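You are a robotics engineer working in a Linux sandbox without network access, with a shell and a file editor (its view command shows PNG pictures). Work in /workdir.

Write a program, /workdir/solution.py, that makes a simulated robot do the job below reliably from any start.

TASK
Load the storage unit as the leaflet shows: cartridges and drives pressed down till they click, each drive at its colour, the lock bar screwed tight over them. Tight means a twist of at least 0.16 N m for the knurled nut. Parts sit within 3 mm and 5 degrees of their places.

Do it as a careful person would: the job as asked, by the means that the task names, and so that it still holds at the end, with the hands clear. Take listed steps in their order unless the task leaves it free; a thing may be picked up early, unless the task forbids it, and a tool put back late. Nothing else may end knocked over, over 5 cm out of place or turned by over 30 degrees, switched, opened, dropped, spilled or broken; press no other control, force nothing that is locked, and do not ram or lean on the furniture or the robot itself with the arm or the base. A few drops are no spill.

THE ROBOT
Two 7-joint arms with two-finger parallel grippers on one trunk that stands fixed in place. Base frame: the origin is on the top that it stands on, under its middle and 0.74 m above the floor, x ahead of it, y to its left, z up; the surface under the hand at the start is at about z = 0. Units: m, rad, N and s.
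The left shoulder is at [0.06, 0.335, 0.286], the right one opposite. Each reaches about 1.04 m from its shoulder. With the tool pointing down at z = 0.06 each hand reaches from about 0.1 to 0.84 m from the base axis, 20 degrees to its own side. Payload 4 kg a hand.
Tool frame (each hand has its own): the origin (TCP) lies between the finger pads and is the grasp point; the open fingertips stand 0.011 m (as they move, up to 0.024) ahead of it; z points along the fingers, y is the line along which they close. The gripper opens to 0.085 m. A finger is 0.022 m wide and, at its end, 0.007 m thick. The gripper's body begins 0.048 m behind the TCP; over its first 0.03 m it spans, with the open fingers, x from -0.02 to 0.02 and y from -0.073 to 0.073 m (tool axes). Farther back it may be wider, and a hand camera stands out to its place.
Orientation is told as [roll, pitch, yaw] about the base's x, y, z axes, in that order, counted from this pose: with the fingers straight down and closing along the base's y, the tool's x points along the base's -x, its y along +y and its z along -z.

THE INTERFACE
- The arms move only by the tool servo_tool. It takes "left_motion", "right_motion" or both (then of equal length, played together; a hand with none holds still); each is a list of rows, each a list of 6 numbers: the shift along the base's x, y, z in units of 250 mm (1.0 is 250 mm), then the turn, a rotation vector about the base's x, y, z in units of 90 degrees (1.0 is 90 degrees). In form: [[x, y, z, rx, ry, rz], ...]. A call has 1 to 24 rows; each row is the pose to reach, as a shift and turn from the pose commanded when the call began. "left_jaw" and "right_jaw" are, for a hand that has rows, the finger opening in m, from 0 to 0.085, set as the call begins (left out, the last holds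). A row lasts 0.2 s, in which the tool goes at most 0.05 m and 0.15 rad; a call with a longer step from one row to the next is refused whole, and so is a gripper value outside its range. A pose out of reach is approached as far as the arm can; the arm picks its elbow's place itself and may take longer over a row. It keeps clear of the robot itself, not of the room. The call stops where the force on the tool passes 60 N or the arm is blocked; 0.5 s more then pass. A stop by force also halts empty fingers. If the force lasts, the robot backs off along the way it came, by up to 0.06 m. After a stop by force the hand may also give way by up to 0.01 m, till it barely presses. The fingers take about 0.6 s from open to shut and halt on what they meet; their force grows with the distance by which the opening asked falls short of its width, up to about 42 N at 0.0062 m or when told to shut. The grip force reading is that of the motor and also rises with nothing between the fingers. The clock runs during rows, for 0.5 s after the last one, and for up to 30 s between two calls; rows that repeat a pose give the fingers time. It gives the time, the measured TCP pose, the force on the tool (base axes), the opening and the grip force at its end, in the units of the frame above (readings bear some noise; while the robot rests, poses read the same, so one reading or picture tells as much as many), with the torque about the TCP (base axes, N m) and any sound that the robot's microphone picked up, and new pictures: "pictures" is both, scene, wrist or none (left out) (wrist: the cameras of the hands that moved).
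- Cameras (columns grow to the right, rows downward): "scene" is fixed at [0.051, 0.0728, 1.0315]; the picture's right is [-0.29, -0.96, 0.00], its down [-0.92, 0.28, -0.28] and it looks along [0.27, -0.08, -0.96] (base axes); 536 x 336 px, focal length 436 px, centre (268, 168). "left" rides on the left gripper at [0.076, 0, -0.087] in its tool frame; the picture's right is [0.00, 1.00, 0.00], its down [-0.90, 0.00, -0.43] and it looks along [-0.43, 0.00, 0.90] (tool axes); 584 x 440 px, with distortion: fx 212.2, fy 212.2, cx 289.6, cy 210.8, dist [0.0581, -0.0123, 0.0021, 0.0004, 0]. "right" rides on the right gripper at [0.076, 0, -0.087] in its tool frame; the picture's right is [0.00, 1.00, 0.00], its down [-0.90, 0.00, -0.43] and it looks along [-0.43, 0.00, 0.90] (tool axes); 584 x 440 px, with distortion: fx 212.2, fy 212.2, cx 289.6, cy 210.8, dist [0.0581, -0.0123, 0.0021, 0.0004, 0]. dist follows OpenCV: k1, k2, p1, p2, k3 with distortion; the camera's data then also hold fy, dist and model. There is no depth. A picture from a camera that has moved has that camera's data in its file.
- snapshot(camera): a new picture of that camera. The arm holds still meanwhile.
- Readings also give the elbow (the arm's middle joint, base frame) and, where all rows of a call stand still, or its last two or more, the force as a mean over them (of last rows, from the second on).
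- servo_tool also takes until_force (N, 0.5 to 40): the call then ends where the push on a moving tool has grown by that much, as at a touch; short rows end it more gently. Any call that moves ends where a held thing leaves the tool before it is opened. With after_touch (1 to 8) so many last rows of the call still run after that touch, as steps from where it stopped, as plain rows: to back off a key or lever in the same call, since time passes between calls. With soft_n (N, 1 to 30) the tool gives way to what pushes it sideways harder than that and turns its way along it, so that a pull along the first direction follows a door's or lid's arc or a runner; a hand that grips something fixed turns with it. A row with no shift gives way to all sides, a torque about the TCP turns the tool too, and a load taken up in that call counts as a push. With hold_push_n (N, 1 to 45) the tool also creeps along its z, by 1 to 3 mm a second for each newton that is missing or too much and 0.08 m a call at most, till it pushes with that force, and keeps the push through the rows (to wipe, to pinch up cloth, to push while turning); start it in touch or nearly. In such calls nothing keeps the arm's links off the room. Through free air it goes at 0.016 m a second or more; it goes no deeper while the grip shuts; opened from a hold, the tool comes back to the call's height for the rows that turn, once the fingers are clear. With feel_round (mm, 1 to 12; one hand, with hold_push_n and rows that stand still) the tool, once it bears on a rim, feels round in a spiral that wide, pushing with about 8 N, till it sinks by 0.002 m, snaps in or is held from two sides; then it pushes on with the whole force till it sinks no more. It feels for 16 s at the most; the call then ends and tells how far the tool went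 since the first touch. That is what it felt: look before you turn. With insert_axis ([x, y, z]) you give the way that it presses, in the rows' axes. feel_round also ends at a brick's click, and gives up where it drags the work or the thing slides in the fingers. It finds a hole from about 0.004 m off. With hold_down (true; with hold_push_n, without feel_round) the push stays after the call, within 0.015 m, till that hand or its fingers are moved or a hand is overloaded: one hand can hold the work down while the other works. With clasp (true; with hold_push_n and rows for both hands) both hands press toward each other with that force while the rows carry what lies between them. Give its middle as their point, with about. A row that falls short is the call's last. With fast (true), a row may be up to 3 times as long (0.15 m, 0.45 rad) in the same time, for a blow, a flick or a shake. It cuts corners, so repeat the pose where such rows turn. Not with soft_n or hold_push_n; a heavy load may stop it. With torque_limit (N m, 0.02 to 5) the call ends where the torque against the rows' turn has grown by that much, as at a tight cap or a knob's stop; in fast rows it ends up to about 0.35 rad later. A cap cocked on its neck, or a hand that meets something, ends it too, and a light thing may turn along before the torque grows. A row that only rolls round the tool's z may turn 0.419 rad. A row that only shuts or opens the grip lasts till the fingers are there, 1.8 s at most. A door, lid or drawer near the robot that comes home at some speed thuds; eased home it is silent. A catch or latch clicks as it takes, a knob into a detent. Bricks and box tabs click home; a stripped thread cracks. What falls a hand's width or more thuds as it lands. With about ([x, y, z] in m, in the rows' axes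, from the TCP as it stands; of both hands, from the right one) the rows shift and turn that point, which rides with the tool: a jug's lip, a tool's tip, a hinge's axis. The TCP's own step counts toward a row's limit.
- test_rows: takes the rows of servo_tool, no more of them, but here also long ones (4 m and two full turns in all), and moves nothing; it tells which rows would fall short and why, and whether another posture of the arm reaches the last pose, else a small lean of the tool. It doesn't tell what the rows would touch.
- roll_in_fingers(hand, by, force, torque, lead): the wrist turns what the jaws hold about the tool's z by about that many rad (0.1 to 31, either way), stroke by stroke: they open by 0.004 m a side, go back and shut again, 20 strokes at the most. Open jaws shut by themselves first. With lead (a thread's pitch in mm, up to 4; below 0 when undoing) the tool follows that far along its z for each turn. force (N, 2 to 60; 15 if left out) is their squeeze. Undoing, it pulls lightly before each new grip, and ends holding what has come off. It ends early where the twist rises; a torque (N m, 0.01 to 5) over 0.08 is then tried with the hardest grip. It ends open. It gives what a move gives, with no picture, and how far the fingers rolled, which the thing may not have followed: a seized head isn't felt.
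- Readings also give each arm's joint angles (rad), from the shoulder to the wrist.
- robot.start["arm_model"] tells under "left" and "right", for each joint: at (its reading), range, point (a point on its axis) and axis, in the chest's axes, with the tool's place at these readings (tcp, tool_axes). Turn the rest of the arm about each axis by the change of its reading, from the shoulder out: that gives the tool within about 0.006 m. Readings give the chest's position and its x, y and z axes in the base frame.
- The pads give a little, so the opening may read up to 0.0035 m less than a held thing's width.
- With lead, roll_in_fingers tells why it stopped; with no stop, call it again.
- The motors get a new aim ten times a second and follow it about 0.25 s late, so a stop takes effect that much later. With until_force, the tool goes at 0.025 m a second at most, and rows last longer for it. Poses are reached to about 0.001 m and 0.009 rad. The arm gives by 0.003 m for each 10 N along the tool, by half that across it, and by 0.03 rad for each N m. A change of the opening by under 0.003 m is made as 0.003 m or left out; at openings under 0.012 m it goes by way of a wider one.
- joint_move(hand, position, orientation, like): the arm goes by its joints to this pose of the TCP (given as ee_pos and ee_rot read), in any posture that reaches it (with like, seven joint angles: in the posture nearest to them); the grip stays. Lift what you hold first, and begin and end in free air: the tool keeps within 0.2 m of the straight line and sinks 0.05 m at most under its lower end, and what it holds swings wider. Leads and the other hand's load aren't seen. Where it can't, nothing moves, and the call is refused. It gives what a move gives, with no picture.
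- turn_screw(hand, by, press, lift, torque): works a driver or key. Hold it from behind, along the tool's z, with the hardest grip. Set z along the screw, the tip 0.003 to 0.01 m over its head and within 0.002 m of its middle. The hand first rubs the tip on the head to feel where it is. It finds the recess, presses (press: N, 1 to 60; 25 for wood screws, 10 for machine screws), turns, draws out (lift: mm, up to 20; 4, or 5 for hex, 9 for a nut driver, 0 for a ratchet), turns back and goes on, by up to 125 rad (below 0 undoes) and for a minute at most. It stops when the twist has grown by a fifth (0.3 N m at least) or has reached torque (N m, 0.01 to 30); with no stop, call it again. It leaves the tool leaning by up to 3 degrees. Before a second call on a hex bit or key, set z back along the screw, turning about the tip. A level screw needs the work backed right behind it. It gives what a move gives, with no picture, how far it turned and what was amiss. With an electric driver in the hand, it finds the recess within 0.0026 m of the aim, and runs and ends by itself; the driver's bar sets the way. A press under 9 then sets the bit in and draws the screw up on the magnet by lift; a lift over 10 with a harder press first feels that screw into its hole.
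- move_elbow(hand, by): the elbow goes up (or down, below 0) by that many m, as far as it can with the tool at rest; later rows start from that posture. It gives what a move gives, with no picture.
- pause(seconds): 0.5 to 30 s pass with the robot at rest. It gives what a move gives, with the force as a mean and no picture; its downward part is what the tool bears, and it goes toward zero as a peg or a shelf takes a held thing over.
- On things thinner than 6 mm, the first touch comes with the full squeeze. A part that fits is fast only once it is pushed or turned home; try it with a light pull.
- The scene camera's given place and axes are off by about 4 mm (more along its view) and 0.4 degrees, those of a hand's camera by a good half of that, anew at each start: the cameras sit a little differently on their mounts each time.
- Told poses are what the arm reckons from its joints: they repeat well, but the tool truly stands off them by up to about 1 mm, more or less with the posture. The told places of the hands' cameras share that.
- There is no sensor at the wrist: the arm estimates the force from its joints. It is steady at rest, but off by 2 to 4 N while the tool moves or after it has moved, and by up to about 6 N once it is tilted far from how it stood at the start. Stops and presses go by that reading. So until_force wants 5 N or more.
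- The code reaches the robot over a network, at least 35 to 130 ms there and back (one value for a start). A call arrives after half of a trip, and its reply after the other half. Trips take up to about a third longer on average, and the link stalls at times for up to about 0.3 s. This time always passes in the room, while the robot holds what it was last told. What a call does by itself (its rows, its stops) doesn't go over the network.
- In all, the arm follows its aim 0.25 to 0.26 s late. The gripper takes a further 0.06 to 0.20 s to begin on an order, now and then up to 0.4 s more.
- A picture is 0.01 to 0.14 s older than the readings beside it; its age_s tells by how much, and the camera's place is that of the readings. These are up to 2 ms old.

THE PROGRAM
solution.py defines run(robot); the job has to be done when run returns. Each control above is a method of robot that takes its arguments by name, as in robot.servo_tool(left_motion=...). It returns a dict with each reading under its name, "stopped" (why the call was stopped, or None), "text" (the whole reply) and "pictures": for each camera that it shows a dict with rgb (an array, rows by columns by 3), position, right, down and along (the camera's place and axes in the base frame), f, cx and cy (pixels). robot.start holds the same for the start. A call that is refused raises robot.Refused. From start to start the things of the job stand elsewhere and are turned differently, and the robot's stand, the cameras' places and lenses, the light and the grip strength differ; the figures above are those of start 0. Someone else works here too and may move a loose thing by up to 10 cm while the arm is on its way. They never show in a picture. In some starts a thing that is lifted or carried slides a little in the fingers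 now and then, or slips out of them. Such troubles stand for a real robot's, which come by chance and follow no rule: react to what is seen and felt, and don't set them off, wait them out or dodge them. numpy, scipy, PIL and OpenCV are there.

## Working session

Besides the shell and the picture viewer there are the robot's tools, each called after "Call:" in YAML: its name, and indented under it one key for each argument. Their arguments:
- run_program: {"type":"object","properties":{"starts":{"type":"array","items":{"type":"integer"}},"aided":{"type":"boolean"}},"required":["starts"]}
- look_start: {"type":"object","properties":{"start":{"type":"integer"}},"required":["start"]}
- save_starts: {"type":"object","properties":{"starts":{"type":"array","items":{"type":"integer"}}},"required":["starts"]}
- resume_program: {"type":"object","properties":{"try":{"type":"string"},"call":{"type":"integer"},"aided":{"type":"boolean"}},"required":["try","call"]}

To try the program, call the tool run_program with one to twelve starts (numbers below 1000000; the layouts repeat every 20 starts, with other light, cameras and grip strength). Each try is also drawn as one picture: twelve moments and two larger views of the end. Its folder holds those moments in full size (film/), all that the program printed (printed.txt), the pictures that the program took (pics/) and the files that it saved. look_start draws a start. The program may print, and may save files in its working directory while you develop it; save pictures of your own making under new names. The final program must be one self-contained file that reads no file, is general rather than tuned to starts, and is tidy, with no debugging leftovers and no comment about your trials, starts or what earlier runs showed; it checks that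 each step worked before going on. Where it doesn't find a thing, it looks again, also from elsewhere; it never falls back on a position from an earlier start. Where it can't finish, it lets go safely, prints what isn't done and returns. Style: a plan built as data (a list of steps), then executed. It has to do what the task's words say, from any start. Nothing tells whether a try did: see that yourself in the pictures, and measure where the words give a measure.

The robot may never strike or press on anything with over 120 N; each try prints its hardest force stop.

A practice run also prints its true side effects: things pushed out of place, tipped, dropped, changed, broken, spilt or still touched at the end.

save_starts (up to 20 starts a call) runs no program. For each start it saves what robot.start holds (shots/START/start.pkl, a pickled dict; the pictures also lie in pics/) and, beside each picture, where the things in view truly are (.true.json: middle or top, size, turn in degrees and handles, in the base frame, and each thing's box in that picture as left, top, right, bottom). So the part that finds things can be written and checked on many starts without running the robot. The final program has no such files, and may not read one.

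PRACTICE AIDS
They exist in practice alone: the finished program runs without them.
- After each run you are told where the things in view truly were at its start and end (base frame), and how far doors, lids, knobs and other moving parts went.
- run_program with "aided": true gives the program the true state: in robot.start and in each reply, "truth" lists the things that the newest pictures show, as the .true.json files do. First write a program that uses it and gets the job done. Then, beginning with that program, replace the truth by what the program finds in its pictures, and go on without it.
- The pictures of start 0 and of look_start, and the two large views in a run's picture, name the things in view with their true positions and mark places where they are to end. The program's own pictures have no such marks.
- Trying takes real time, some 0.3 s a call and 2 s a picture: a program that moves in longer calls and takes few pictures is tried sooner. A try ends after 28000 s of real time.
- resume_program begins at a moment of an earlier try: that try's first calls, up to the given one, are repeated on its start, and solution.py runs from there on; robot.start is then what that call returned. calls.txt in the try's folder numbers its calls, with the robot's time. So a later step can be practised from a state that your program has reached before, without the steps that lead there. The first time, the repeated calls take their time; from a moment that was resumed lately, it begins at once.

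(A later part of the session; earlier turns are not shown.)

```bash
cd /workdir; md5sum solution.py tmp/sol_v5_final.py; wc -l solution.py src/*.py; diff -r tmp/src_v5 src; ls runs | tail -15
```

```text
418569438790d33d7cfa017869be0f08  solution.py
418569438790d33d7cfa017869be0f08  tmp/sol_v5_final.py
  1994 solution.py
   107 src/a_head.py
   348 src/b_shapes.py
   532 src/c_vision.py
   191 src/d_arm.py
    51 src/e_grips.py
   237 src/f_bench.py
   171 src/g_moves.py
   376 src/h_work.py
  4007 total
diff -r tmp/src_v5/b_shapes.py src/b_shapes.py
166a167
> NUTS = ("nut 1", "nut 2")
264c265
<           "bar": bar_shape(), "nut 1": nut_shape(), "nut 2": nut_shape(),
---
>           "bar": bar_shape(), **dict.fromkeys(NUTS, nut_shape()),
diff -r tmp/src_v5/f_bench.py src/f_bench.py
161a162,167
>     def pass_over(self, name):
>         """A part that can't be taken is to be seen anew. If it has a loose twin, that one takes its turn."""
>         twin = next((other for other in self.loose if other != name and SHAPES[other] is SHAPES[name]), name)
>         self.loose[name], self.loose[twin] = self.loose[twin], self.loose[name]
>         self.lose(twin, self.middle(twin))
> 
180c186
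<         for point, names in ((right, ("power", "fan", "bar")), (left, DRIVES), (front, ("nut 1", "nut 2"))):
---
>         for point, names in ((right, ("power", "fan", "bar")), (left, DRIVES), (front, NUTS)):
diff -r tmp/src_v5/h_work.py src/h_work.py
9c9
< ATTEMPTS = 6
---
> ATTEMPTS = 8
51c51
<                 bench.lose(name, bench.middle(name))
---
>                 bench.pass_over(name)
276c276,277
<             for goal in set_downs(bench, arm, name, self.grip, resting, bench.free_spots(name, arm.tool[:3, 3])):
---
>             spots = np.array(bench.free_spots(name, arm.tool[:3, 3])) + 4 * MM * EZ
>             for goal in set_downs(bench, arm, name, self.grip, resting, spots):
339c340
<             *(Step(f"nut {i}", pose((0, y * MM, SHOULDER + BAR_HEIGHT)), SCREWED) for i, y in enumerate(POSTS, 1))]
---
>             *(Step(name, pose((0, y * MM, SHOULDER + BAR_HEIGHT)), SCREWED) for name, y in zip(NUTS, POSTS))]
023_start189
024_start190
025_start189
026_start200
026_start201
026_start202
026_start203
026_start204
026_start205
026_start206
026_start207
026_start208
026_start209
026_start210
026_start211
```

```bash
cd /workdir; cat src/a_head.py src/e_grips.py src/g_moves.py
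```

```text
"""Loads the storage unit: two cartridges, four drives, the lock bar and its two nuts.

Every thing is a small model made of boxes and cylinders. The hand cameras find a thing
by its colours and then fit its edges to the picture; grips and set-down places are
chosen by their clearance in that model and by the arm's reach.
Units are metres and radians, except where a name or a comment says mm or degrees.
"""
import contextlib
import copy
import functools
import itertools
import warnings
from collections import Counter, namedtuple

import cv2
import numpy as np
from scipy.spatial.transform import Rotation

MM = 1e-3
EX, EY, EZ = np.eye(3)
DOWN = np.diag([-1.0, 1.0, -1.0])


class Trouble(Exception):
    """An attempt at a step has failed; the step may be tried again."""


# ---------------------------------------------------------------- poses

def pose(position=(0, 0, 0), axes=np.eye(3)):
    T = np.eye(4)
    T[:3, :3], T[:3, 3] = axes, position
    return T


def rotation(vector):
    return cv2.Rodrigues(np.asarray(vector, float))[0]


def turn(axis, degrees):
    return rotation(unit(axis) * np.radians(degrees))


def unit(v):
    return v / (np.linalg.norm(v, axis=-1, keepdims=True) + 1e-20)


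def inverse(T):
    return pose(-T[:3, :3].T @ T[:3, 3], T[:3, :3].T)


def apply(T, points):
    return np.asarray(points) @ T[:3, :3].T + T[:3, 3]


def shifted(T, by):
    return pose(T[:3, 3] + by, T[:3, :3])


def twisted(T, twist, about):
    """T shifted by twist[:3] and turned by the rotation vector twist[3:] about a point."""
    R = rotation(twist[3:])
    return pose(about + twist[:3] + R @ (T[:3, 3] - about), R @ T[:3, :3])


def rotation_between(A, B):
    return cv2.Rodrigues(B[:3, :3] @ A[:3, :3].T)[0].ravel()


def apart(A, B):
    """Distance (m) and angle (degrees) between two poses."""
    return np.linalg.norm(A[:3, 3] - B[:3, 3]), np.degrees(np.linalg.norm(rotation_between(A, B)))


def path_through(poses, step, turn_step):
    """Poses along the straight ways from the first pose through the others."""
    path = []
    for A, B in zip(poses, poses[1:]):
        twist = np.r_[B[:3, 3] - A[:3, 3], rotation_between(A, B)]
        count = int(max(np.linalg.norm(twist[:3]) / step, np.linalg.norm(twist[3:]) / turn_step)) + 1
        path += [twisted(A, twist * (i + 1) / count, A[:3, 3]) for i in range(count)]
    return path


def swing(a, b):
    """The least rotation that takes the unit vector a to b."""
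    axis = np.cross(a, b) + 1e-9 * np.cross(a, (1, 2, 3))
    return turn(axis, np.degrees(np.arctan2(np.linalg.norm(axis), a @ b)))


def angle(a, b):
    return np.degrees(np.arccos(np.clip(a @ b, -1, 1)))


def heading(T):
    return np.degrees(np.arctan2(T[1, 0], T[0, 0]))


def lean(T):
    """Degrees between a pose's z and straight up."""
    return angle(T[:3, 2], EZ)


def tool_down(position, yaw):
    return pose(position, turn(EZ, yaw) @ DOWN)


# ---------------------------------------------------------------- grips

Grip = namedtuple("Grip", "tool width opening merit kind")    # the tool's pose is in the part's frame
PAD = np.array([(x, 0, -z) for x in range(-10, 11, 2) for z in range(1, 38, 2)]) * MM
FIRM_AREA = 400 * MM * MM
LEAST_ROOM = 1.5 * MM
MOST_LEAN = 62              # of the tool, degrees


def with_room(grips, T, things):
    """The grips that fit between the things when their part is at T; more room adds to their merit."""
    fitting = []
    for (opening, width), group in itertools.groupby(sorted(grips, key=lambda g: (g.opening, g.width)),
                                                     key=lambda g: (g.opening, g.width)):
        group = list(group)
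        rooms = clearance(gripper_points(opening, width), T @ np.array([g.tool for g in group]), things, 6 * MM)
        fitting += [g._replace(merit=g.merit + 0.3 * min(room / (3 * MM), 1) + 0.1 * room / (6 * MM))
                    for g, room in zip(group, rooms) if room > LEAST_ROOM]
    return sorted(fitting, key=lambda g: -g.merit)


def grips_on(shape, T, straight):
    """Grips from above on a part at T. Straight ones lie along the part's own middle line."""
    grips = []
    for index, (frame, size, bonus) in enumerate(shape.pinches):
        width, (half_side, _, half_height) = size[1], size / 2
        if abs((T @ frame)[2, 1]) > 0.6 or (straight and frame[2, 2] < 0.9):
            continue
        for pitch in [0] if straight else range(-165, 181, 15):
            axes = turn(EY, pitch) @ DOWN
            tilt = 180 - lean(T @ frame @ pose(axes=axes))
            if tilt > MOST_LEAN or (T @ frame)[2, :3] @ axes[:, 0] < -0.3 and not straight:
                continue
            sides = [0] if straight else np.linspace(-half_side, half_side, 5 + 2 * int(half_side / (12 * MM)))
            step = 1 * MM if straight else min(4 * MM, half_height / 3)
            heights = np.arange(-half_height - 2 * MM, half_height + 6 * MM, step)
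            for side, height in itertools.product(sides, heights):
                pad = apply(pose((side, 0, height), axes), PAD)
                touching = pad[(np.abs(pad) <= size / 2).all(1)]
                area = len(touching) * 4 * MM * MM
                if area < 0.3 * min(FIRM_AREA, size[0] * size[2]):
                    continue
                # The pads must reach past a round thing's widest line, or they squeeze it out.
                if shape.round and min(touching[:, 0].max(), -touching[:, 0].min()) < 0.7 * MM:
                    continue
                lever = T[:3, :3] @ (apply(frame, touching.mean(0)) - shape.middle)
                merit = bonus + np.sqrt(min(area / FIRM_AREA, 1)) - np.linalg.norm(lever * (6, 6, 2)) - tilt / 400
                tool = frame @ pose((side, 0, height), axes) @ pose(-fingertip(width) * EZ)
                for spare in (14 * MM, 8 * MM, 4.5 * MM) if shape.round else (14 * MM, 8 * MM):
                    grips.append(Grip(tool, width, min(width + spare, FULL_OPENING), merit, (index, pitch)))
    return with_room(grips, np.eye(4), [(shape, np.eye(4))])
# ---------------------------------------------------------------- choosing a move

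Move = namedtuple("Move", "purpose arm grip goal poses")
CARRY_ROOM = 12 * MM
SAG = 15 * MM               # how far a part may slide down in the fingers and still clear everything
UPRIGHT_MERIT = 0.45
CROSSING = 0.22             # how far a hand may go over to the other side
LONGEST_SHOVE, BEHIND = 0.12, 22 * MM       # a shove begins so far behind the part
MOST_TURN = 160             # degrees; nearer to a half turn it is unsure which way round the hand would go


def strain(arm, tool):
    """A rough cost of a pose for an arm: 0 in front of its shoulder with the camera toward the other arm."""
    if arm.sign * tool[1, 3] < -CROSSING or not (arm.joints.spans(tool) and arm.joints.spans(raised(tool))):
        return np.inf
    easy = tool_down(arm.joints.shoulder + 0.3 * EX, arm.sign * 90)
    return 0.5 * np.linalg.norm((tool - easy)[:2, 3]) + apart(tool, easy)[1] / 1000


def best_of_each_kind(grips):
    return list({grip.kind: grip for grip in reversed(grips)}.values())


def route(shape, grip, start, end, things):
    """Tool poses that lift a part, carry it as low as is clear and lower it; None if the way is barred."""
    hand = gripper_points(grip.opening, grip.width)
    upward = (clearance(hand, path_through([raised(T), T], 0.015, 1)[:-1], things).min(initial=0) for T in (start, end))
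    if apart(start, end)[1] > MOST_TURN or min(upward) < 0:
        return None
    load = np.vstack([hand, apply(inverse(grip.tool), shape.hull())])
    for height in np.arange(max(start[2, 3], end[2, 3]) + 0.02, 0.42, 0.015):
        lifted, over = raised(start, height), raised(end, height)
        across = [lifted] + path_through([lifted, over], 0.012, 0.1)
        if clearance(load, across, things, 2 * CARRY_ROOM).min() > CARRY_ROOM:
            return [start, shifted(lifted, SAG * EZ), shifted(over, SAG * EZ), end]
    return None


def restings(shape, grips):
    """The ways to put a part down with these grips: merit, grip and pose, but for its yaw. A nut rights itself."""
    for index, group in itertools.groupby(sorted(grips, key=lambda g: g.kind), key=lambda g: g.kind[0]):
        group = list(group)
        for quarter, askew in itertools.product(range(4), (0, 25, -25) if shape.round else (0,)):
            level = turn(EY, 90 * quarter) @ shape.pinches[index][0][:3, :3].T
            T = pose(axes=turn(EY, askew) @ level)
            T = shifted(T, -lowest(shape, T) * EZ)
            stable = shape.round or any(abs(level[2] @ rest[2]) > 0.9 for rest in shape.rests)
            if level[2, 2] > 0.9 or stable and not askew:
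                steep = [grip for grip in group if 180 - lean(T @ grip.tool) <= MOST_LEAN]
                for grip in best_of_each_kind(with_room(steep, T, [(SHAPES["table"], np.eye(4))])):
                    yield grip.merit + UPRIGHT_MERIT * T[2, 2] - abs(askew) / 250, grip, T


def set_downs(bench, arm, name, grip, resting, spots):
    """Poses in which a part so held can be put on the spots."""
    shape, things = SHAPES[name], bench.things(name)
    for spot in spots:
        goals = [pose(axes=turn(EZ, yaw)) @ resting for yaw in range(0, 360, 30)]
        goals = [shifted(T, spot - apply(T, shape.middle) * (1, 1, 0)) for T in goals]
        strains = np.array([strain(arm, T @ grip.tool) for T in goals])
        goals = np.array(goals)[np.argsort(strains)[:min(7, np.isfinite(strains).sum())]]
        hand_room = clearance(gripper_points(grip.opening, grip.width), goals @ grip.tool, things)
        part_room = clearance(shape.hull(), goals, bench.things(name, "board", "table"))
        yield from goals[(hand_room > LEAST_ROOM) & (part_room > 8 * MM)][:4]


def direct_ways(bench, name, grips, place):
    """Arm, grip and goal for taking a part to its place in one go, best first."""
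    shape, T, goal = SHAPES[name], bench.loose[name], bench.case @ place
    grips = [grip for grip in grips if -0.01 < grip.tool[2, 0] < 0.75 and grip.tool[2, 2] < 0]
    grips = best_of_each_kind(with_room(grips, goal, bench.things(name)))
    ways = [(strain(arm, T @ grip.tool) + 2 * strain(arm, goal @ flip @ grip.tool) - grip.merit, arm, grip, goal @ flip)
            for arm in bench.arms for grip in grips for flip in shape.flips if flip[2, 2] > 0]
    return [way[1:] for way in sorted(ways, key=lambda w: w[0])[:40] if way[0] < np.inf]


def roundabout_ways(bench, name, grips, righting):
    """Arm, grip and goal for putting a part on a free spot; with `righting`, upright or a quarter turn nearer to it."""
    T, spots = bench.loose[name], bench.free_spots(name, bench.middle(name))
    ways = [(strain(arm, T @ grip.tool) - merit, arm, grip, resting)
            for merit, grip, resting in restings(SHAPES[name], grips)
            if (resting[2, 2] > min(T[2, 2], 0) + 0.5) == righting for arm in bench.arms]
    for cost, arm, grip, resting in sorted(ways, key=lambda w: w[0])[:60]:
        if cost < np.inf and arm.joints.posture([raised(T @ grip.tool), T @ grip.tool]) is not None:
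            for goal in set_downs(bench, arm, name, grip, resting, spots):
                yield arm, grip, goal


def carries(purpose, bench, name, ways):
    """The moves for those ways that are clear and in reach."""
    for arm, grip, goal in itertools.islice(ways, 120):
        poses = route(SHAPES[name], grip, bench.loose[name] @ grip.tool, goal @ grip.tool, bench.things(name))
        if poses:
            poses = [raised(poses[1]), *poses, raised(poses[-1])]
            if arm.joints.posture(poses) is not None:
                yield Move(purpose, arm, grip, goal, poses)


def slides_to_room(bench, name, grips):
    """Shifts along the floor after which more of the grips would have room, best first."""
    shape, T, things = SHAPES[name], bench.loose[name], bench.things(name)
    lifted, spots, rated = shifted(T, 2 * MM * EZ), bench.free_spots(name, bench.middle(name)), []
    least = min(0, clearance(shape.hull(), lifted, things)[0]) - 1 * MM
    for way in spokes(24):
        shifts = np.outer(np.arange(0.01, 0.205, 0.01), way)
        free = clearance(shape.hull(), [shifted(lifted, shift) for shift in shifts], things) > least
        free &= floor_under(bench.middle(name) + shifts, things) > lowest(shape, T) - 0.02
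        options = []
        for shift in shifts[np.logical_and.accumulate(free)][2::3]:
            goal = shifted(T, shift)
            count = sum(any(strain(arm, goal @ grip.tool) < np.inf for arm in bench.arms)
                        for grip in with_room(grips, goal, things))
            aside = min(np.linalg.norm(bench.middle(name) + shift - spot) for spot in spots)
            if count:
                options.append((count / len(grips) - 3 * np.linalg.norm(shift) - aside, shift))
        rated += sorted(options, key=lambda o: -o[0])[:1]
    return [shift * min(1, LONGEST_SHOVE / np.linalg.norm(shift)) for _, shift in sorted(rated, key=lambda r: -r[0])]


def shoves(bench, name, grips):
    """Moves in which the shut fingers push a part to where it can be gripped; the bar on its side is tipped over."""
    shape, T, things, hand = SHAPES[name], bench.loose[name], bench.things(name), gripper_points(0, 0)
    hull = apply(T, shape.hull())
    if grips:
        above_floor = with_room(grips, T, [(SHAPES["table"], pose(hull[:, 2].min() * EZ))])
        shifts, height = slides_to_room(bench, name, best_of_each_kind(above_floor)), hull[:, 2].min() + 4 * MM
    else:
        shifts, height = [s * 0.025 * unit(T[:3, 2] * (1, 1, 0)) for s in (1, -1)], hull[:, 2].max() - 6 * MM
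    for shift in shifts:
        way, ways = unit(shift), []
        for aside, yaw, pitch in itertools.product((0, 12, -12, 24, -24), range(0, 360, 30), (0, 20, -20, 40, -40)):
            middle = bench.middle(name) + aside * MM * np.cross(EZ, way)
            met = hull[(np.abs((hull - middle) @ np.cross(EZ, way)) < 5 * MM) & (hull[:, 2] < height + 0.03)]
            if len(met):
                tips = np.r_[(middle + (((met - middle) @ way).min() - BEHIND) * way)[:2], height + abs(pitch) / 5 * MM]
                axes = swing(EX, way) @ turn(EZ, yaw) @ turn(EY, pitch) @ DOWN
                start = pose(tips, axes) @ pose(-fingertip(0) * EZ)
                cost = abs(aside) / 30 + abs(pitch) / 200 + 0.1 * (yaw % 90 > 0)
                ways += [(cost + strain(arm, start) + strain(arm, shifted(start, shift)), arm, start)
                         for arm in bench.arms]
        ways = [w for w in sorted(ways, key=lambda w: w[0]) if w[0] < np.inf]
        room = clearance(hand, [start for _, _, start in ways], bench.things())
        for (_, arm, start), _ in itertools.islice(filter(lambda w: w[1] > LEAST_ROOM, zip(ways, room)), 25):
            end = shifted(start, shift + (BEHIND - 10 * MM) * way)
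            poses = [raised(start), start, end, raised(end)]
            free = clearance(hand, path_through(poses, 0.01, 1), things).min() > LEAST_ROOM
            if free and arm.joints.posture(poses) is not None:
                yield Move("shove", arm, Grip(inverse(T) @ start, 0, 0, 0, None), shifted(T, shift), poses)


def moves(bench, name, place, detours=True):
    """The moves that bring a loose part on, best first. A detour must end where a better move can begin."""
    shape = SHAPES[name]
    T = bench.loose[name] = max((bench.loose[name] @ flip for flip in shape.flips), key=lambda F: round(F[2, 2], 3))
    for straight in (True, False):
        every = [grip._replace(merit=grip.merit - 0.3 * max(0, bench.failures[name, grip.kind[0] // 2] - 1))
                 for grip in grips_on(shape, T, straight)]
        grips = with_room(every, T, bench.things(name))
        yield from carries("fit", bench, name, direct_ways(bench, name, grips, place))
    yield from carries("set down", bench, name, roundabout_ways(bench, name, grips, True))
    if detours:
        tried, later = [], copy.copy(bench)
        for move in carries("set down", bench, name, roundabout_ways(bench, name, grips, False)):
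            if all(differ(shape, move.goal, goal, 0.03, 20) for goal in tried + [T]):
                tried.append(move.goal)
                later.loose = {**bench.loose, name: move.goal}
                if next(moves(later, name, place, False), None):
                    yield move
            if len(tried) > 8:
                break
        yield from shoves(bench, name, every)
```

```bash
cd /workdir; cat src/h_work.py
```

```text
# ---------------------------------------------------------------- the work

Step = namedtuple("Step", "part place joint")
# A joint's entry and inside are the heights of the part's foot where it meets the case, and once it is in.
Joint = namedtuple("Joint", "entry inside fasten")
TOUCH, ENTER, PRESSES = 8, 13, (30, 40)     # N
TWIST = 0.3                                 # N m
IN_HAND = np.array([6 * MM, 0.1 * MM, 6 * MM, 0.002, 0.15, 0.002])
ATTEMPTS = 8


class Hands:
    """Takes, carries, fits and fastens the parts."""

    def __init__(self, bench):
        self.bench = bench
        self.arm = None     # the arm at work
        self.part = None    # what it holds
        self.grip = None
        self.felt_empty = False     # the fingers have found nothing in the place that is being filled

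    @property
    def held(self):
        return self.arm.tool @ inverse(self.grip.tool)

    def holding(self):
        """Tells whether the fingers still hold their part; if not, it is noted as missing."""
        if self.part and self.arm.gap < self.grip.width - 6 * MM:
            self.bench.failures[self.part, self.grip.kind[0] // 2] += 1
            self.bench.lose(self.part, self.arm.tool[:3, 3])
            self.part = None
        return self.part is not None

    def check_hold(self):
        if not self.holding():
            raise Trouble("it slipped out of the fingers")

    def carry(self, tool, step=0.03):
        try:
            self.arm.go(tool, step)
        finally:
            self.check_hold()

    def approach(self, step):
        """Chooses a move and brings the hand over the part, till fresh pictures bear the move out."""
        bench, name, shape = self.bench, step.part, SHAPES[step.part]
        for _ in range(4):
            bench.locate(name)
            move = next((m for m in moves(bench, name, step.place) if bench.enter(m.arm, m.poses)), None)
            if move is None:
                bench.pass_over(name)
                raise Trouble("there is no way to take it as it lies")
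            arm, grip, planned = move.arm, move.grip, bench.loose[name]
            log('move', name, arm.side, move.purpose, (move.goal[:3, 3], lean(move.goal)) if move.purpose != 'fit' else '', grip.kind, grip.merit, grip.opening, grip.tool[:3, 3] * 1e3, 'lift', move.poses[2][2, 3])
            views = [arm.look(jaw=FULL_OPENING)]
            arm.go(self.hover(name, grip))
            views.append(arm.look())
            bench.refresh(views, bench.near(bench.middle(name)))
            if name in bench.loose and not differ(shape, bench.loose[name], planned, 8 * MM, 10):
                bench.loose[name] = shape.like(bench.loose[name], planned)
                hand = gripper_points(grip.opening, grip.width)
                if clearance(hand, bench.loose[name] @ grip.tool, bench.things(name))[0] > LEAST_ROOM / 2:
                    return move
        raise Trouble("the pictures of it don't agree")

    def hover(self, name, grip):
        """The pose over a grip in which the open hand is well above the part and its neighbours."""
        tool = self.bench.loose[name] @ grip.tool
        poses = [shifted(tool, lift * EZ) for lift in np.arange(0.03, 0.3, 0.01)]
        room = clearance(gripper_points(FULL_OPENING, grip.width), poses, self.bench.things(), 0.015)
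        top = apply(self.bench.loose[name], SHAPES[name].corners())[:, 2].max()
        return next((T for T, r in zip(poses, room) if r > 0.012 and T[2, 3] > top + 0.04), poses[-1])

    def reach(self, name, arm, grip):
        """Lowers the fingers to a grip. Tells whether they got there."""
        tool = self.bench.loose[name] @ grip.tool
        arm.settle(raised(tool, arm.tool[2, 3]), jaw=grip.opening)
        met = arm.touch(tool, TOUCH)
        log('reach', met, (arm.tool[:3, 3] - tool[:3, 3]) * 1e3)
        return not met or apart(arm.tool, tool)[0] < 2 * MM

    def take(self, name, arm, grip):
        reached = self.reach(name, arm, grip)
        if reached:
            arm.jaw(grip.width - 10 * MM)
        log('gap', arm.gap * 1e3, grip.width * 1e3)
        if not reached or not -5 * MM < arm.gap - grip.width < 3 * MM:
            arm.jaw(grip.opening)
            self.bench.failures[name, grip.kind[0] // 2] += 2
            self.bench.lose(name, self.bench.middle(name))
            raise Trouble("the fingers didn't close on it" if reached else "the fingers met something")
        self.arm, self.part, self.grip = arm, name, grip
        del self.bench.loose[name]

    def shove(self, name, move):
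        """Pushes a part along with the shut fingers. Where it ends up has to be seen."""
        arm, shift = move.arm, (move.poses[2] - move.poses[1])[:3, 3]
        reached = self.reach(name, arm, move.grip)
        self.bench.lose(name, apply(move.goal, SHAPES[name].middle))
        if not reached:
            raise Trouble("the fingers met something")
        arm.touch(shifted(arm.tool, shift), TOUCH)
        log('shoved', shift * 1e3, (arm.tool - move.poses[1])[:3, 3] * 1e3)
        arm.go(shifted(arm.tool, -5 * MM * unit(shift)))
        arm.go(shifted(arm.tool, 0.03 * EZ), 0.01)

    def bring_over(self, goal):
        poses = route(SHAPES[self.part], self.grip, self.arm.tool, goal @ self.grip.tool, self.bench.things())
        if poses is None:
            raise Trouble("its way is barred")
        self.carry(shifted(self.arm.tool, 0.02 * EZ), 0.01)
        self.carry(poses[1])
        self.carry(poses[2])

    def slides(self):
        """Poses to which the held part may have slid or turned between the pads."""
        closing = self.arm.tool[:3, 1]
        aside = unit(np.cross(closing, EZ))
        down = np.cross(closing, aside)
        pads, pivot = apply(self.arm.tool, PAD + fingertip(self.grip.width) * EZ), apply(self.arm.tool, 8 * MM * EZ)
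        yield self.held
        for a, b, pitch in itertools.product((-8, 0, 8), range(-7, 43, 7), (-0.4, -0.2, 0, 0.2, 0.4)):
            T = twisted(self.held, np.r_[(a * aside + b * down) * MM, pitch * closing], pivot)
            if clearance(pads, np.eye(4), [(SHAPES[self.part], T)])[0] < 0:
                yield T

    def measure_hold(self, view):
        """Fits the held part to a picture, since it may have turned or slid in the fingers."""
        shape, things, axes = SHAPES[self.part], self.bench.things(), self.arm.tool[:3, :3]
        best = fit([view], shape, self.held, things, IN_HAND, axes)
        if best[1] < 0.8:
            slid = best_fit([view], shape, self.slides(), things, IN_HAND, axes=axes)
            best = slid if slid[1] > best[1] + 0.1 else best
        log('hold', self.part, (inverse(self.arm.tool) @ best[0] - inverse(self.grip.tool))[:3, 3] * 1e3, np.degrees(axes.T @ rotation_between(self.held, best[0])), best[1])
        if best[1] > 0.4:
            self.grip = self.grip._replace(tool=inverse(best[0]) @ self.arm.tool)

    def release(self):
        """Opens the fingers and lifts them off the part."""
        self.part = None
        self.arm.jaw(self.grip.opening)
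        self.arm.go(shifted(self.arm.tool, 0.03 * EZ), 0.01)

    def set_down(self, goal):
        name = self.part
        self.bring_over(goal)
        self.measure_hold(self.arm.look())
        self.carry(raised(goal @ self.grip.tool, self.arm.tool[2, 3]))
        self.carry(raised(goal @ self.grip.tool, min(self.arm.tool[2, 3], (goal @ self.grip.tool)[2, 3] + 0.04)))
        self.arm.touch(shifted(goal @ self.grip.tool, -0.01 * EZ), TOUCH - 2)
        self.check_hold()
        log('set down', (self.held[:3, 3] - goal[:3, 3]) * 1e3)
        self.release()
        self.bench.loose[name] = goal

    def aim(self, step, place):
        """Holds the part just over its place, by pictures that show both the part and the case."""
        bench, arm = self.bench, self.arm
        for looks in range(6):
            view = arm.look()
            self.measure_hold(view)
            bench.loose[self.part] = self.held
            try:
                bench.track_case([view])
            finally:
                del bench.loose[self.part]
            target = raised(bench.case @ place, step.joint.entry + 8 * MM) @ self.grip.tool
            inside = raised(bench.case @ place, step.joint.inside) @ self.grip.tool
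            hand = gripper_points(self.grip.opening, self.grip.width)
            if lean(inside) < 180 - MOST_LEAN or clearance(hand, inside, bench.things())[0] < 0:
                raise Trouble("it has turned too far in the fingers")
            distance, degrees = apart(arm.tool, target)
            log('aim', distance * 1e3, degrees)
            if degrees > 5 or np.linalg.norm((arm.tool - target)[:2, 3]) > 5 * MM:
                self.bring_over(bench.case @ place)
                continue
            self.carry(raised(target, arm.tool[2, 3]))
            arm.settle(target)
            self.check_hold()
            if looks and distance < 1.5 * MM and degrees < 1.5:
                return

    def insert(self, step, goal):
        bench, arm = self.bench, self.arm
        place = inverse(bench.case) @ goal
        self.bring_over(goal)
        for _ in range(3):
            self.aim(step, place)
            over, bottom = arm.tool, shifted(bench.case @ place, -3 * MM * EZ) @ self.grip.tool
            arm.touch(bottom, ENTER)
            log('lowered', (inverse(bench.case) @ self.held)[:3, 3] * 1e3, arm.sounds)
            if self.holding() and (inverse(bench.case) @ self.held)[2, 3] > step.joint.inside:
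                arm.servo([arm.tool] * 3, hold_push_n=10, feel_round=3, insert_axis=[0, 0, -1])
                arm.touch(pose(np.r_[arm.tool[:2, 3], bottom[2, 3]], arm.tool[:3, :3]), TOUCH)
                log('felt', (inverse(bench.case) @ self.held)[:3, 3] * 1e3, arm.sounds)
            self.check_hold()
            if (inverse(bench.case) @ self.held)[2, 3] < step.joint.inside:
                bench.fitted[step.part] = pose((*step.place[:2, 3], (inverse(bench.case) @ self.held)[2, 3]))
                return self.release()
            self.carry(raised(arm.tool, over[2, 3]), 0.01)
        raise Trouble("it doesn't go in")

    def place(self, step):
        """Brings a loose part into its place, by way of a free spot if it can't be taken straight."""
        for _ in range(5):
            move = self.approach(step)
            if move.purpose == "shove":
                self.shove(step.part, move)
                continue
            self.take(step.part, move.arm, move.grip)
            if move.purpose == "fit":
                self.felt_empty = False
                return self.insert(step, move.goal)
            self.set_down(move.goal)
        raise Trouble("it doesn't stay upright")

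    def stand_over(self, step, arms):
        """Brings the first of the arms that reaches it over a part in the case, and looks at the case from there."""
        bench, top = self.bench, step.place[:3, 3] + SHAPES[step.part].high[2] * EZ
        for arm in arms:
            work = bench.case @ tool_down(top, arm.sign * 90)
            if bench.enter(arm, [raised(work), work]):
                arm.go(shifted(work, 0.06 * EZ), jaw=FULL_OPENING)
                bench.track_case([arm.look()])
                return arm
        raise Trouble("no hand reaches its place")

    def press(self, step, forces=PRESSES):
        """Presses a part down with the shut fingertips, harder if it hasn't clicked, and feels its height."""
        bench = self.bench
        arm = self.stand_over(step, bench.nearest_arms(apply(bench.case, step.place[:3, 3])))
        above = tool_down((SHAPES[step.part].high[2] + fingertip(0)) * EZ, arm.sign * 90)
        home = bench.case @ step.place @ above
        arm.jaw(0)
        arm.settle(shifted(bench.case @ bench.fitted[step.part] @ above, 8 * MM * EZ))
        for force in forces:
            arm.touch(shifted(home, -0.025 * EZ), force)
            short = arm.tool[2, 3] - home[2, 3]
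            log('pressed', force, short * 1e3, [a.sounds for a in bench.arms])
            arm.go(shifted(arm.tool, 0.02 * EZ))
            self.felt_empty = short < -5 * MM
            if self.felt_empty or short < 3 * MM and any("snap" in each.sounds for each in bench.arms):
                break
        if abs(short) > 3 * MM:
            raise Trouble("it hasn't gone home")

    def seat(self, step):
        """Makes sure that the bar lies on the posts' shoulders."""
        self.press(step, [ENTER])

    def screw(self, step):
        """Rolls a nut down its stud till the twist is reached and a second try doesn't turn it on."""
        bench, width = self.bench, 2 * SHAPES[step.part].high[0]
        arm = self.stand_over(step, bench.arms)
        work = bench.case @ step.place @ tool_down((5 * MM + fingertip(width)) * EZ, arm.sign * 90)
        arm.settle(shifted(work, 0.02 * EZ), jaw=width + 12 * MM)
        if arm.touch(work, TOUCH):
            raise Trouble("the fingers met something")
        sunk, stops = 0, 0
        while stops < 2 and sunk < STUD_TOP - step.place[2, 3] + 1 * MM:
            arm.settle(raised(arm.tool, work[2, 3]))
            reply = arm.call(arm.robot.roll_in_fingers, hand=arm.side, by=15, torque=TWIST, lead=THREAD_PITCH)
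            log('roll', reply.get("fingers rolled"), reply["stopped"], (arm.tool - work)[:3, 3] * 1e3, reply[arm.side + "_joint angles"], reply[arm.side + "_ft_torque"], arm.sounds)
            sunk += max(reply["fingers rolled"], 1) / (2 * np.pi) * THREAD_PITCH * MM
            stops = 0 if "rose to the torque" not in reply["text"] else 1 + stops * (reply["fingers rolled"] < 0.5)
        arm.go(shifted(arm.tool, 0.03 * EZ), 0.01)
        if stops < 2 or sunk < (bench.fitted[step.part] - step.place)[2, 3] - 2.5 * MM:
            raise Trouble("it isn't tight on the bar")

    def let_go(self):
        """Puts down whatever is held, on a free spot if it can, and lifts the hands."""
        bench = self.bench
        if self.holding():
            name, arm, shape = self.part, self.arm, SHAPES[self.part]
            resting = max(restings(shape, [self.grip]), key=lambda r: r[0], default=(0, 0, np.eye(4)))[2]
            spots = np.array(bench.free_spots(name, arm.tool[:3, 3])) + 4 * MM * EZ
            for goal in set_downs(bench, arm, name, self.grip, resting, spots):
                poses = route(shape, self.grip, arm.tool, goal @ self.grip.tool, bench.things())
                if poses and arm.can_follow(poses):
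                    with contextlib.suppress(Trouble):
                        self.set_down(goal)
                    break
        if self.holding():
            self.arm.touch(shifted(self.arm.tool, -self.arm.tool[2, 3] * EZ), TOUCH)
            bench.lose(self.part, self.arm.tool[:3, 3])
            self.release()
        for arm in bench.arms:
            arm.rise()

    def take_stock(self, step):
        """Looks whether a part is in its place after all, or no longer."""
        bench = self.bench
        if step.part in bench.fitted:
            bench.lose(step.part, apply(bench.case, step.place[:3, 3]))
        views = bench.regain_case()
        if step.part in bench.lost and not self.felt_empty:
            height = bench.height_in_place(step.part, step.place, views)
            if height is not None:
                bench.fitted[step.part] = shifted(step.place, height * EZ)
                del bench.lost[step.part]

    def withdraw(self):
        """Lets go and parks both hands, as far as that can be done."""
        for action in (self.let_go, *(arm.park for arm in self.bench.arms)):
            try:
                action()
            except Trouble as trouble:
                print(f"withdrawing: {trouble}")

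    def carry_out(self, step):
        """Does one step, looking again and trying again after each trouble. Tells whether it is done."""
        for arm in self.bench.arms:
            arm.sounds = ""
        self.felt_empty = False
        for attempt in range(ATTEMPTS):
            try:
                if attempt:
                    self.let_go()
                    self.take_stock(step)
                if step.part not in self.bench.fitted:
                    self.place(step)
                step.joint.fasten(self, step)
                self.bench.fitted[step.part] = step.place
                return True
            except Trouble as trouble:
                print(f"{step.part}: {trouble}")
        return False


PLUGGED = Joint(CASE_TOP, CASE_TOP - 0.04, Hands.press)
LAID = Joint(STUD_TOP, SHOULDER + 4 * MM, Hands.seat)
SCREWED = Joint(STUD_TOP, STUD_TOP - 1 * MM, Hands.screw)


def make_plan(bay_colours):
    """The leaflet's steps in their order, with each part's place in the case's frame."""
    plugs = [*CARTRIDGE_BAYS.items(), *zip(bay_colours, DRIVE_BAYS)]
    return [*(Step(name, pose((0, y * MM, SEAT)), PLUGGED) for name, y in plugs),
            Step("bar", pose((0, 0, SHOULDER)), LAID),
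            *(Step(name, pose((0, y * MM, SHOULDER + BAR_HEIGHT)), SCREWED) for name, y in zip(NUTS, POSTS))]


def survey(bench):
    """Finds everything on the table. Gives the colours of the drive bays."""
    for _ in range(3):
        try:
            views = bench.survey_case()
            colours = bench.bay_colours()
            bench.survey_parts(views)
            return colours
        except Trouble as trouble:
            print(f"survey: {trouble}")
    raise Trouble("the case can't be made out")


def amiss(bench, steps):
    """The parts of these steps that a last look doesn't show in their places."""
    views = bench.regain_case()
    heights = [bench.height_in_place(step.part, step.place, views) for step in steps]
    return [step.part for step, height in zip(steps, heights) if height is None or abs(height) > 3 * MM]


def run(robot):
    warnings.filterwarnings("ignore", "Gimbal lock")
    hands = Hands(Bench(robot))
    undone = ["the whole job"]
    try:
        plan = make_plan(survey(hands.bench))
        done = list(itertools.takewhile(hands.carry_out, plan))
        undone = [step.part for step in plan[len(done):]]
        hands.let_go()
        undone = amiss(hands.bench, plan[:len(done)]) + undone
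    except Trouble as trouble:
        print(f"stopped: {trouble}")
    hands.withdraw()
    print("Not done: " + ", ".join(undone) if undone else "Done: every part is in its place and the nuts are tight.")
```

```bash
cd /workdir; ls runs/026_start204 | head -8; head -5 runs/026_start204/log.txt; cat dev/stress.py; cat dev/story.py
```

```text
calls.txt
film
film.png
log.txt
pics
printed.txt
solution.py
v001.pkl
6s c6 p1 find_case [0.359 -0.027 -0.002] -0.051 0.976
6s c6 p1 board [0.359 -0.024 -0.000] -0.002 0.712
27s c17 p4 calibrated right [0.355 -0.029 -0.000] -0.412 0.974 3 [0.077 -0.002 -0.090]
43s c22 p5 find_case [0.356 -0.027 -0.006] 0.093 0.985
43s c22 p5 board [0.355 -0.028 -0.000] -0.458 0.720
# dev only: lets parts fall on purpose to exercise the recovery
_RNG = None; _DROPS = {}; _ABORTS = set(); P_ABORT = 0.3
class Skip(Exception): pass
def _true(name):
    t = _S['truth']; t = t['things'] if isinstance(t, dict) else t
    return [(x['centre'], x['tilt']) for x in t or [] if name.split()[0] in x['name']]
_bring = Hands.bring_over
def bring_over(self, goal):
    name = self.part
    poses = route(SHAPES[name], self.grip, self.arm.tool, goal @ self.grip.tool, self.bench.things())
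    direct = np.linalg.norm((goal - self.bench.case)[:2, 3]) < 0.1
    if poses is not None and direct and name not in _ABORTS and name not in _DROPS and _RNG.random() < P_ABORT:
        _ABORTS.add(name); _bring(self, goal); self.measure_hold(self.arm.look()); log('ABORT', name)
        raise Trouble('forced abort')
    if poses is None or not direct or _DROPS.get(name, 0) >= 1 or _RNG.random() > P_DROP or _S['t'] > T_LAST:
        return _bring(self, goal)
    _DROPS[name] = _DROPS.get(name, 0) + 1
    path = path_through([self.arm.tool, poses[1], poses[2]], 0.02, 0.07)
    k = int(_RNG.integers(2, len(path) + 1))
    for i in range(0, k, 20): self.arm.servo(path[i:min(k, i + 20)])
    if self.holding():
        self.arm.servo((path[k:k + 3] or [self.arm.tool]), jaw=self.grip.width + 0.004)
        self.arm.servo([self.arm.tool] * 3); self.arm.jaw(max(0, self.grip.width - 0.012))
    log('DROP', name, k, len(path), self.arm.tool[:3, 3])
    self.check_hold()
    log('STILL HELD')
    return _bring(self, goal)
Hands.bring_over = bring_over
_locate = Bench.locate
def locate(self, name):
    try: return _locate(self, name)
    except Trouble as trouble:
        if "can't be found" in str(trouble): raise Skip
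        raise
Bench.locate = locate
SCREWED = SCREWED._replace(fasten=lambda hands, step: None)
P_DROP, T_LAST, T_END = 0.7, 2800, 3400
def run(robot):
    global _RNG
    _RNG = np.random.default_rng(int(robot.start['pictures']['scene']['rgb'].astype(int).sum()))
    warnings.filterwarnings("ignore", "Gimbal lock")
    hands = Hands(Bench(robot)); out = []
    for step in make_plan(survey(hands.bench)):
        if _S['t'] > T_END: break
        try: ok = hands.carry_out(step)
        except Skip: ok = False
        out.append(f"{step.part}{'*' * _DROPS.get(step.part, 0)}{'^' * (step.part in _ABORTS)}:{'ok' if ok else 'FAIL'}")
        log('RESULT', out[-1], _true(step.part))
        if not ok:
            hands.let_go()
            if step.part == 'bar' or np.abs((hands.bench.lost.get(step.part, np.zeros(3)) - hands.bench.case[:3, 3])[1]) < 0.13: break
    _print(' '.join(out))
def print(*a): log('PRINT', *a)
import sys,glob,re
# prints what happened between a drop and its result; args: run-glob [all]
for f in sorted(glob.glob(f'/workdir/runs/{sys.argv[1]}*/log.txt')):
    buf=[]
    for l in open(f):
        l=l.rstrip()
        if re.search(r' (DROP|PRINT|search|move|STOP|RESULT|TEST|refused|STILL|nudge|push)',l): buf.append(l)
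        if ' RESULT' in l:
            if 'FAIL' in l or len(sys.argv)>2:
                print('==',f.split('/')[-2]); last=None; k=0
                i=next((i for i,b in enumerate(buf) if 'DROP' in b),0)
                for b in buf[i:]:
                    key=re.sub(r'^\d+s c\d+ p\d+ ','',b)
                    if key==last: k+=1; continue
                    if k: print(f'   (x{k+1})'); k=0
                    last=key; print(re.sub(r' c\d+','',b)[:150])
            buf=[]
```

```bash
cd /workdir; show(){ echo "=== $1 $2-$3"; awk -v a=$2 -v b=$3 '{t=$1+0; if (t>=a && t<=b) print}' runs/026_start$1/log.txt | cut -c1-190; }; show 204 940 1015; show 207 510 585; show 210 910 985; show 207 880 950
```

```text
=== 204 940-1015
966s c508 p96 case [-0.394 -0.183 -0.245] -0.147 -0.439 0.909
980s c511 p96 move blue left fit  [1 0] 2.3 0.085 [0.000 0.000 90.7] lift 0.277
983s c514 p98 refresh yellow 2 [-0.299 -0.198 0.001] 0.000 0.895 0.907 True
983s c514 p98 refresh blue 2 [0.366 -0.670 -4.0] 0.000 0.924 0.966 True
989s c518 p98 reach False [-0.805 -0.236 -1.1]
990s c519 p98 gap 74.0 73.8
1000s c524 p98 DROP blue 23 30 [0.378 0.033 0.277]
1000s c524 p98 PRINT blue: it slipped out of the fingers
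=== 207 510-585
513s c240 p49 move fan left set down [[0.475 -0.130 0.006] 0.000] [5 -60] 1.3 0.042 [0.000 17.0 113.6] lift 0.215
517s c243 p51 refresh fan 2 [1.4 1.9 -0.001] 90.0 0.985 0.988 True
524s c247 p51 reach False [-0.173 1.0 0.273]
525s c248 p51 gap 34.1 34.0
533s c252 p52 hold fan [0.876 0.233 -0.186] [0.011 0.273 0.070] 0.806
538s c255 p52 set down [0.274 -0.809 2.1]
546s c259 p52 move fan left fit  [1 0] 2.2 0.076 [0.000 0.000 91.1] lift 0.277
551s c262 p54 refresh fan 2 [0.997 0.952 0.002] 0.000 0.827 0.836 True
557s c266 p54 reach False [-0.005 0.719 -0.437]
558s c267 p54 gap 62.0 62.0
568s c272 p54 DROP fan 22 25 [0.355 0.062 0.277]
568s c272 p54 PRINT fan: it slipped out of the fingers
=== 210 910-985
915s c476 p88 lowered [0.281 12.3 16.8] 
932s c483 p89 case [-1.1 0.370 -0.019] 0.234 0.310 0.818
938s c488 p89 pressed 30 -0.414 [snap ]
939s c489 p89 RESULT red^:ok [[[0.355 -0.018 0.074] 0]]
951s c492 p89 move blue left fit  [1 0] 2.3 0.085 [0.000 0.000 90.7] lift 0.277
954s c495 p91 refresh blue 2 [-1.6 -0.049 -0.000] 0.000 0.848 0.892 True
954s c495 p91 refresh yellow 2 [-3.9 -0.570 -0.342] 4.1 0.637 0.539 False
960s c497 p91 reach False [-0.408 0.350 -1.1]
961s c498 p91 gap 73.9 73.8
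968s c502 p91 DROP blue 15 18 [0.355 -0.042 0.277]
968s c502 p91 PRINT blue: it slipped out of the fingers
=== 207 880-950
881s c422 p82 hold green [0.125 -0.069 0.121] [0.040 0.116 0.050] 0.930
881s c422 p82 case [0.589 0.079 0.118] 0.575 -0.186 0.959
881s c422 p82 aim 92.3 0.144
886s c427 p83 hold green [0.511 -0.051 0.107] [0.039 0.358 0.024] 0.923
886s c427 p83 case [-0.718 -0.378 0.067] 0.642 -0.221 0.876
886s c427 p83 aim 0.608 0.405
894s c432 p83 lowered [-0.186 36.1 16.6] 
901s c438 p84 case [0.200 0.581 -0.090] 0.551 -0.220 0.883
907s c442 p84 pressed 30 -0.432 [ snap]
908s c443 p84 RESULT green:ok [[[0.355 0.006 0.074] 0]]
912s c445 p84 move red left fit  [1 0] 2.3 0.085 [0.000 0.000 90.7] lift 0.277
916s c448 p86 refresh red 2 [-0.575 0.132 0.000] 0.000 0.730 0.866 True
916s c448 p86 refresh blue 1 [-0.003 -0.441 -0.000] 0.000 0.784 0.802 True
916s c448 p86 refresh yellow 2 [-0.823 -0.465 0.000] 0.000 0.830 0.751 True
924s c452 p86 reach False [0.377 -0.866 -0.058]
925s c453 p86 gap 74.0 73.8
932s c456 p86 HEARD thud
934s c458 p86 DROP red 22 26 [0.356 0.004 0.278]
934s c458 p86 PRINT red: it slipped out of the fingers
```

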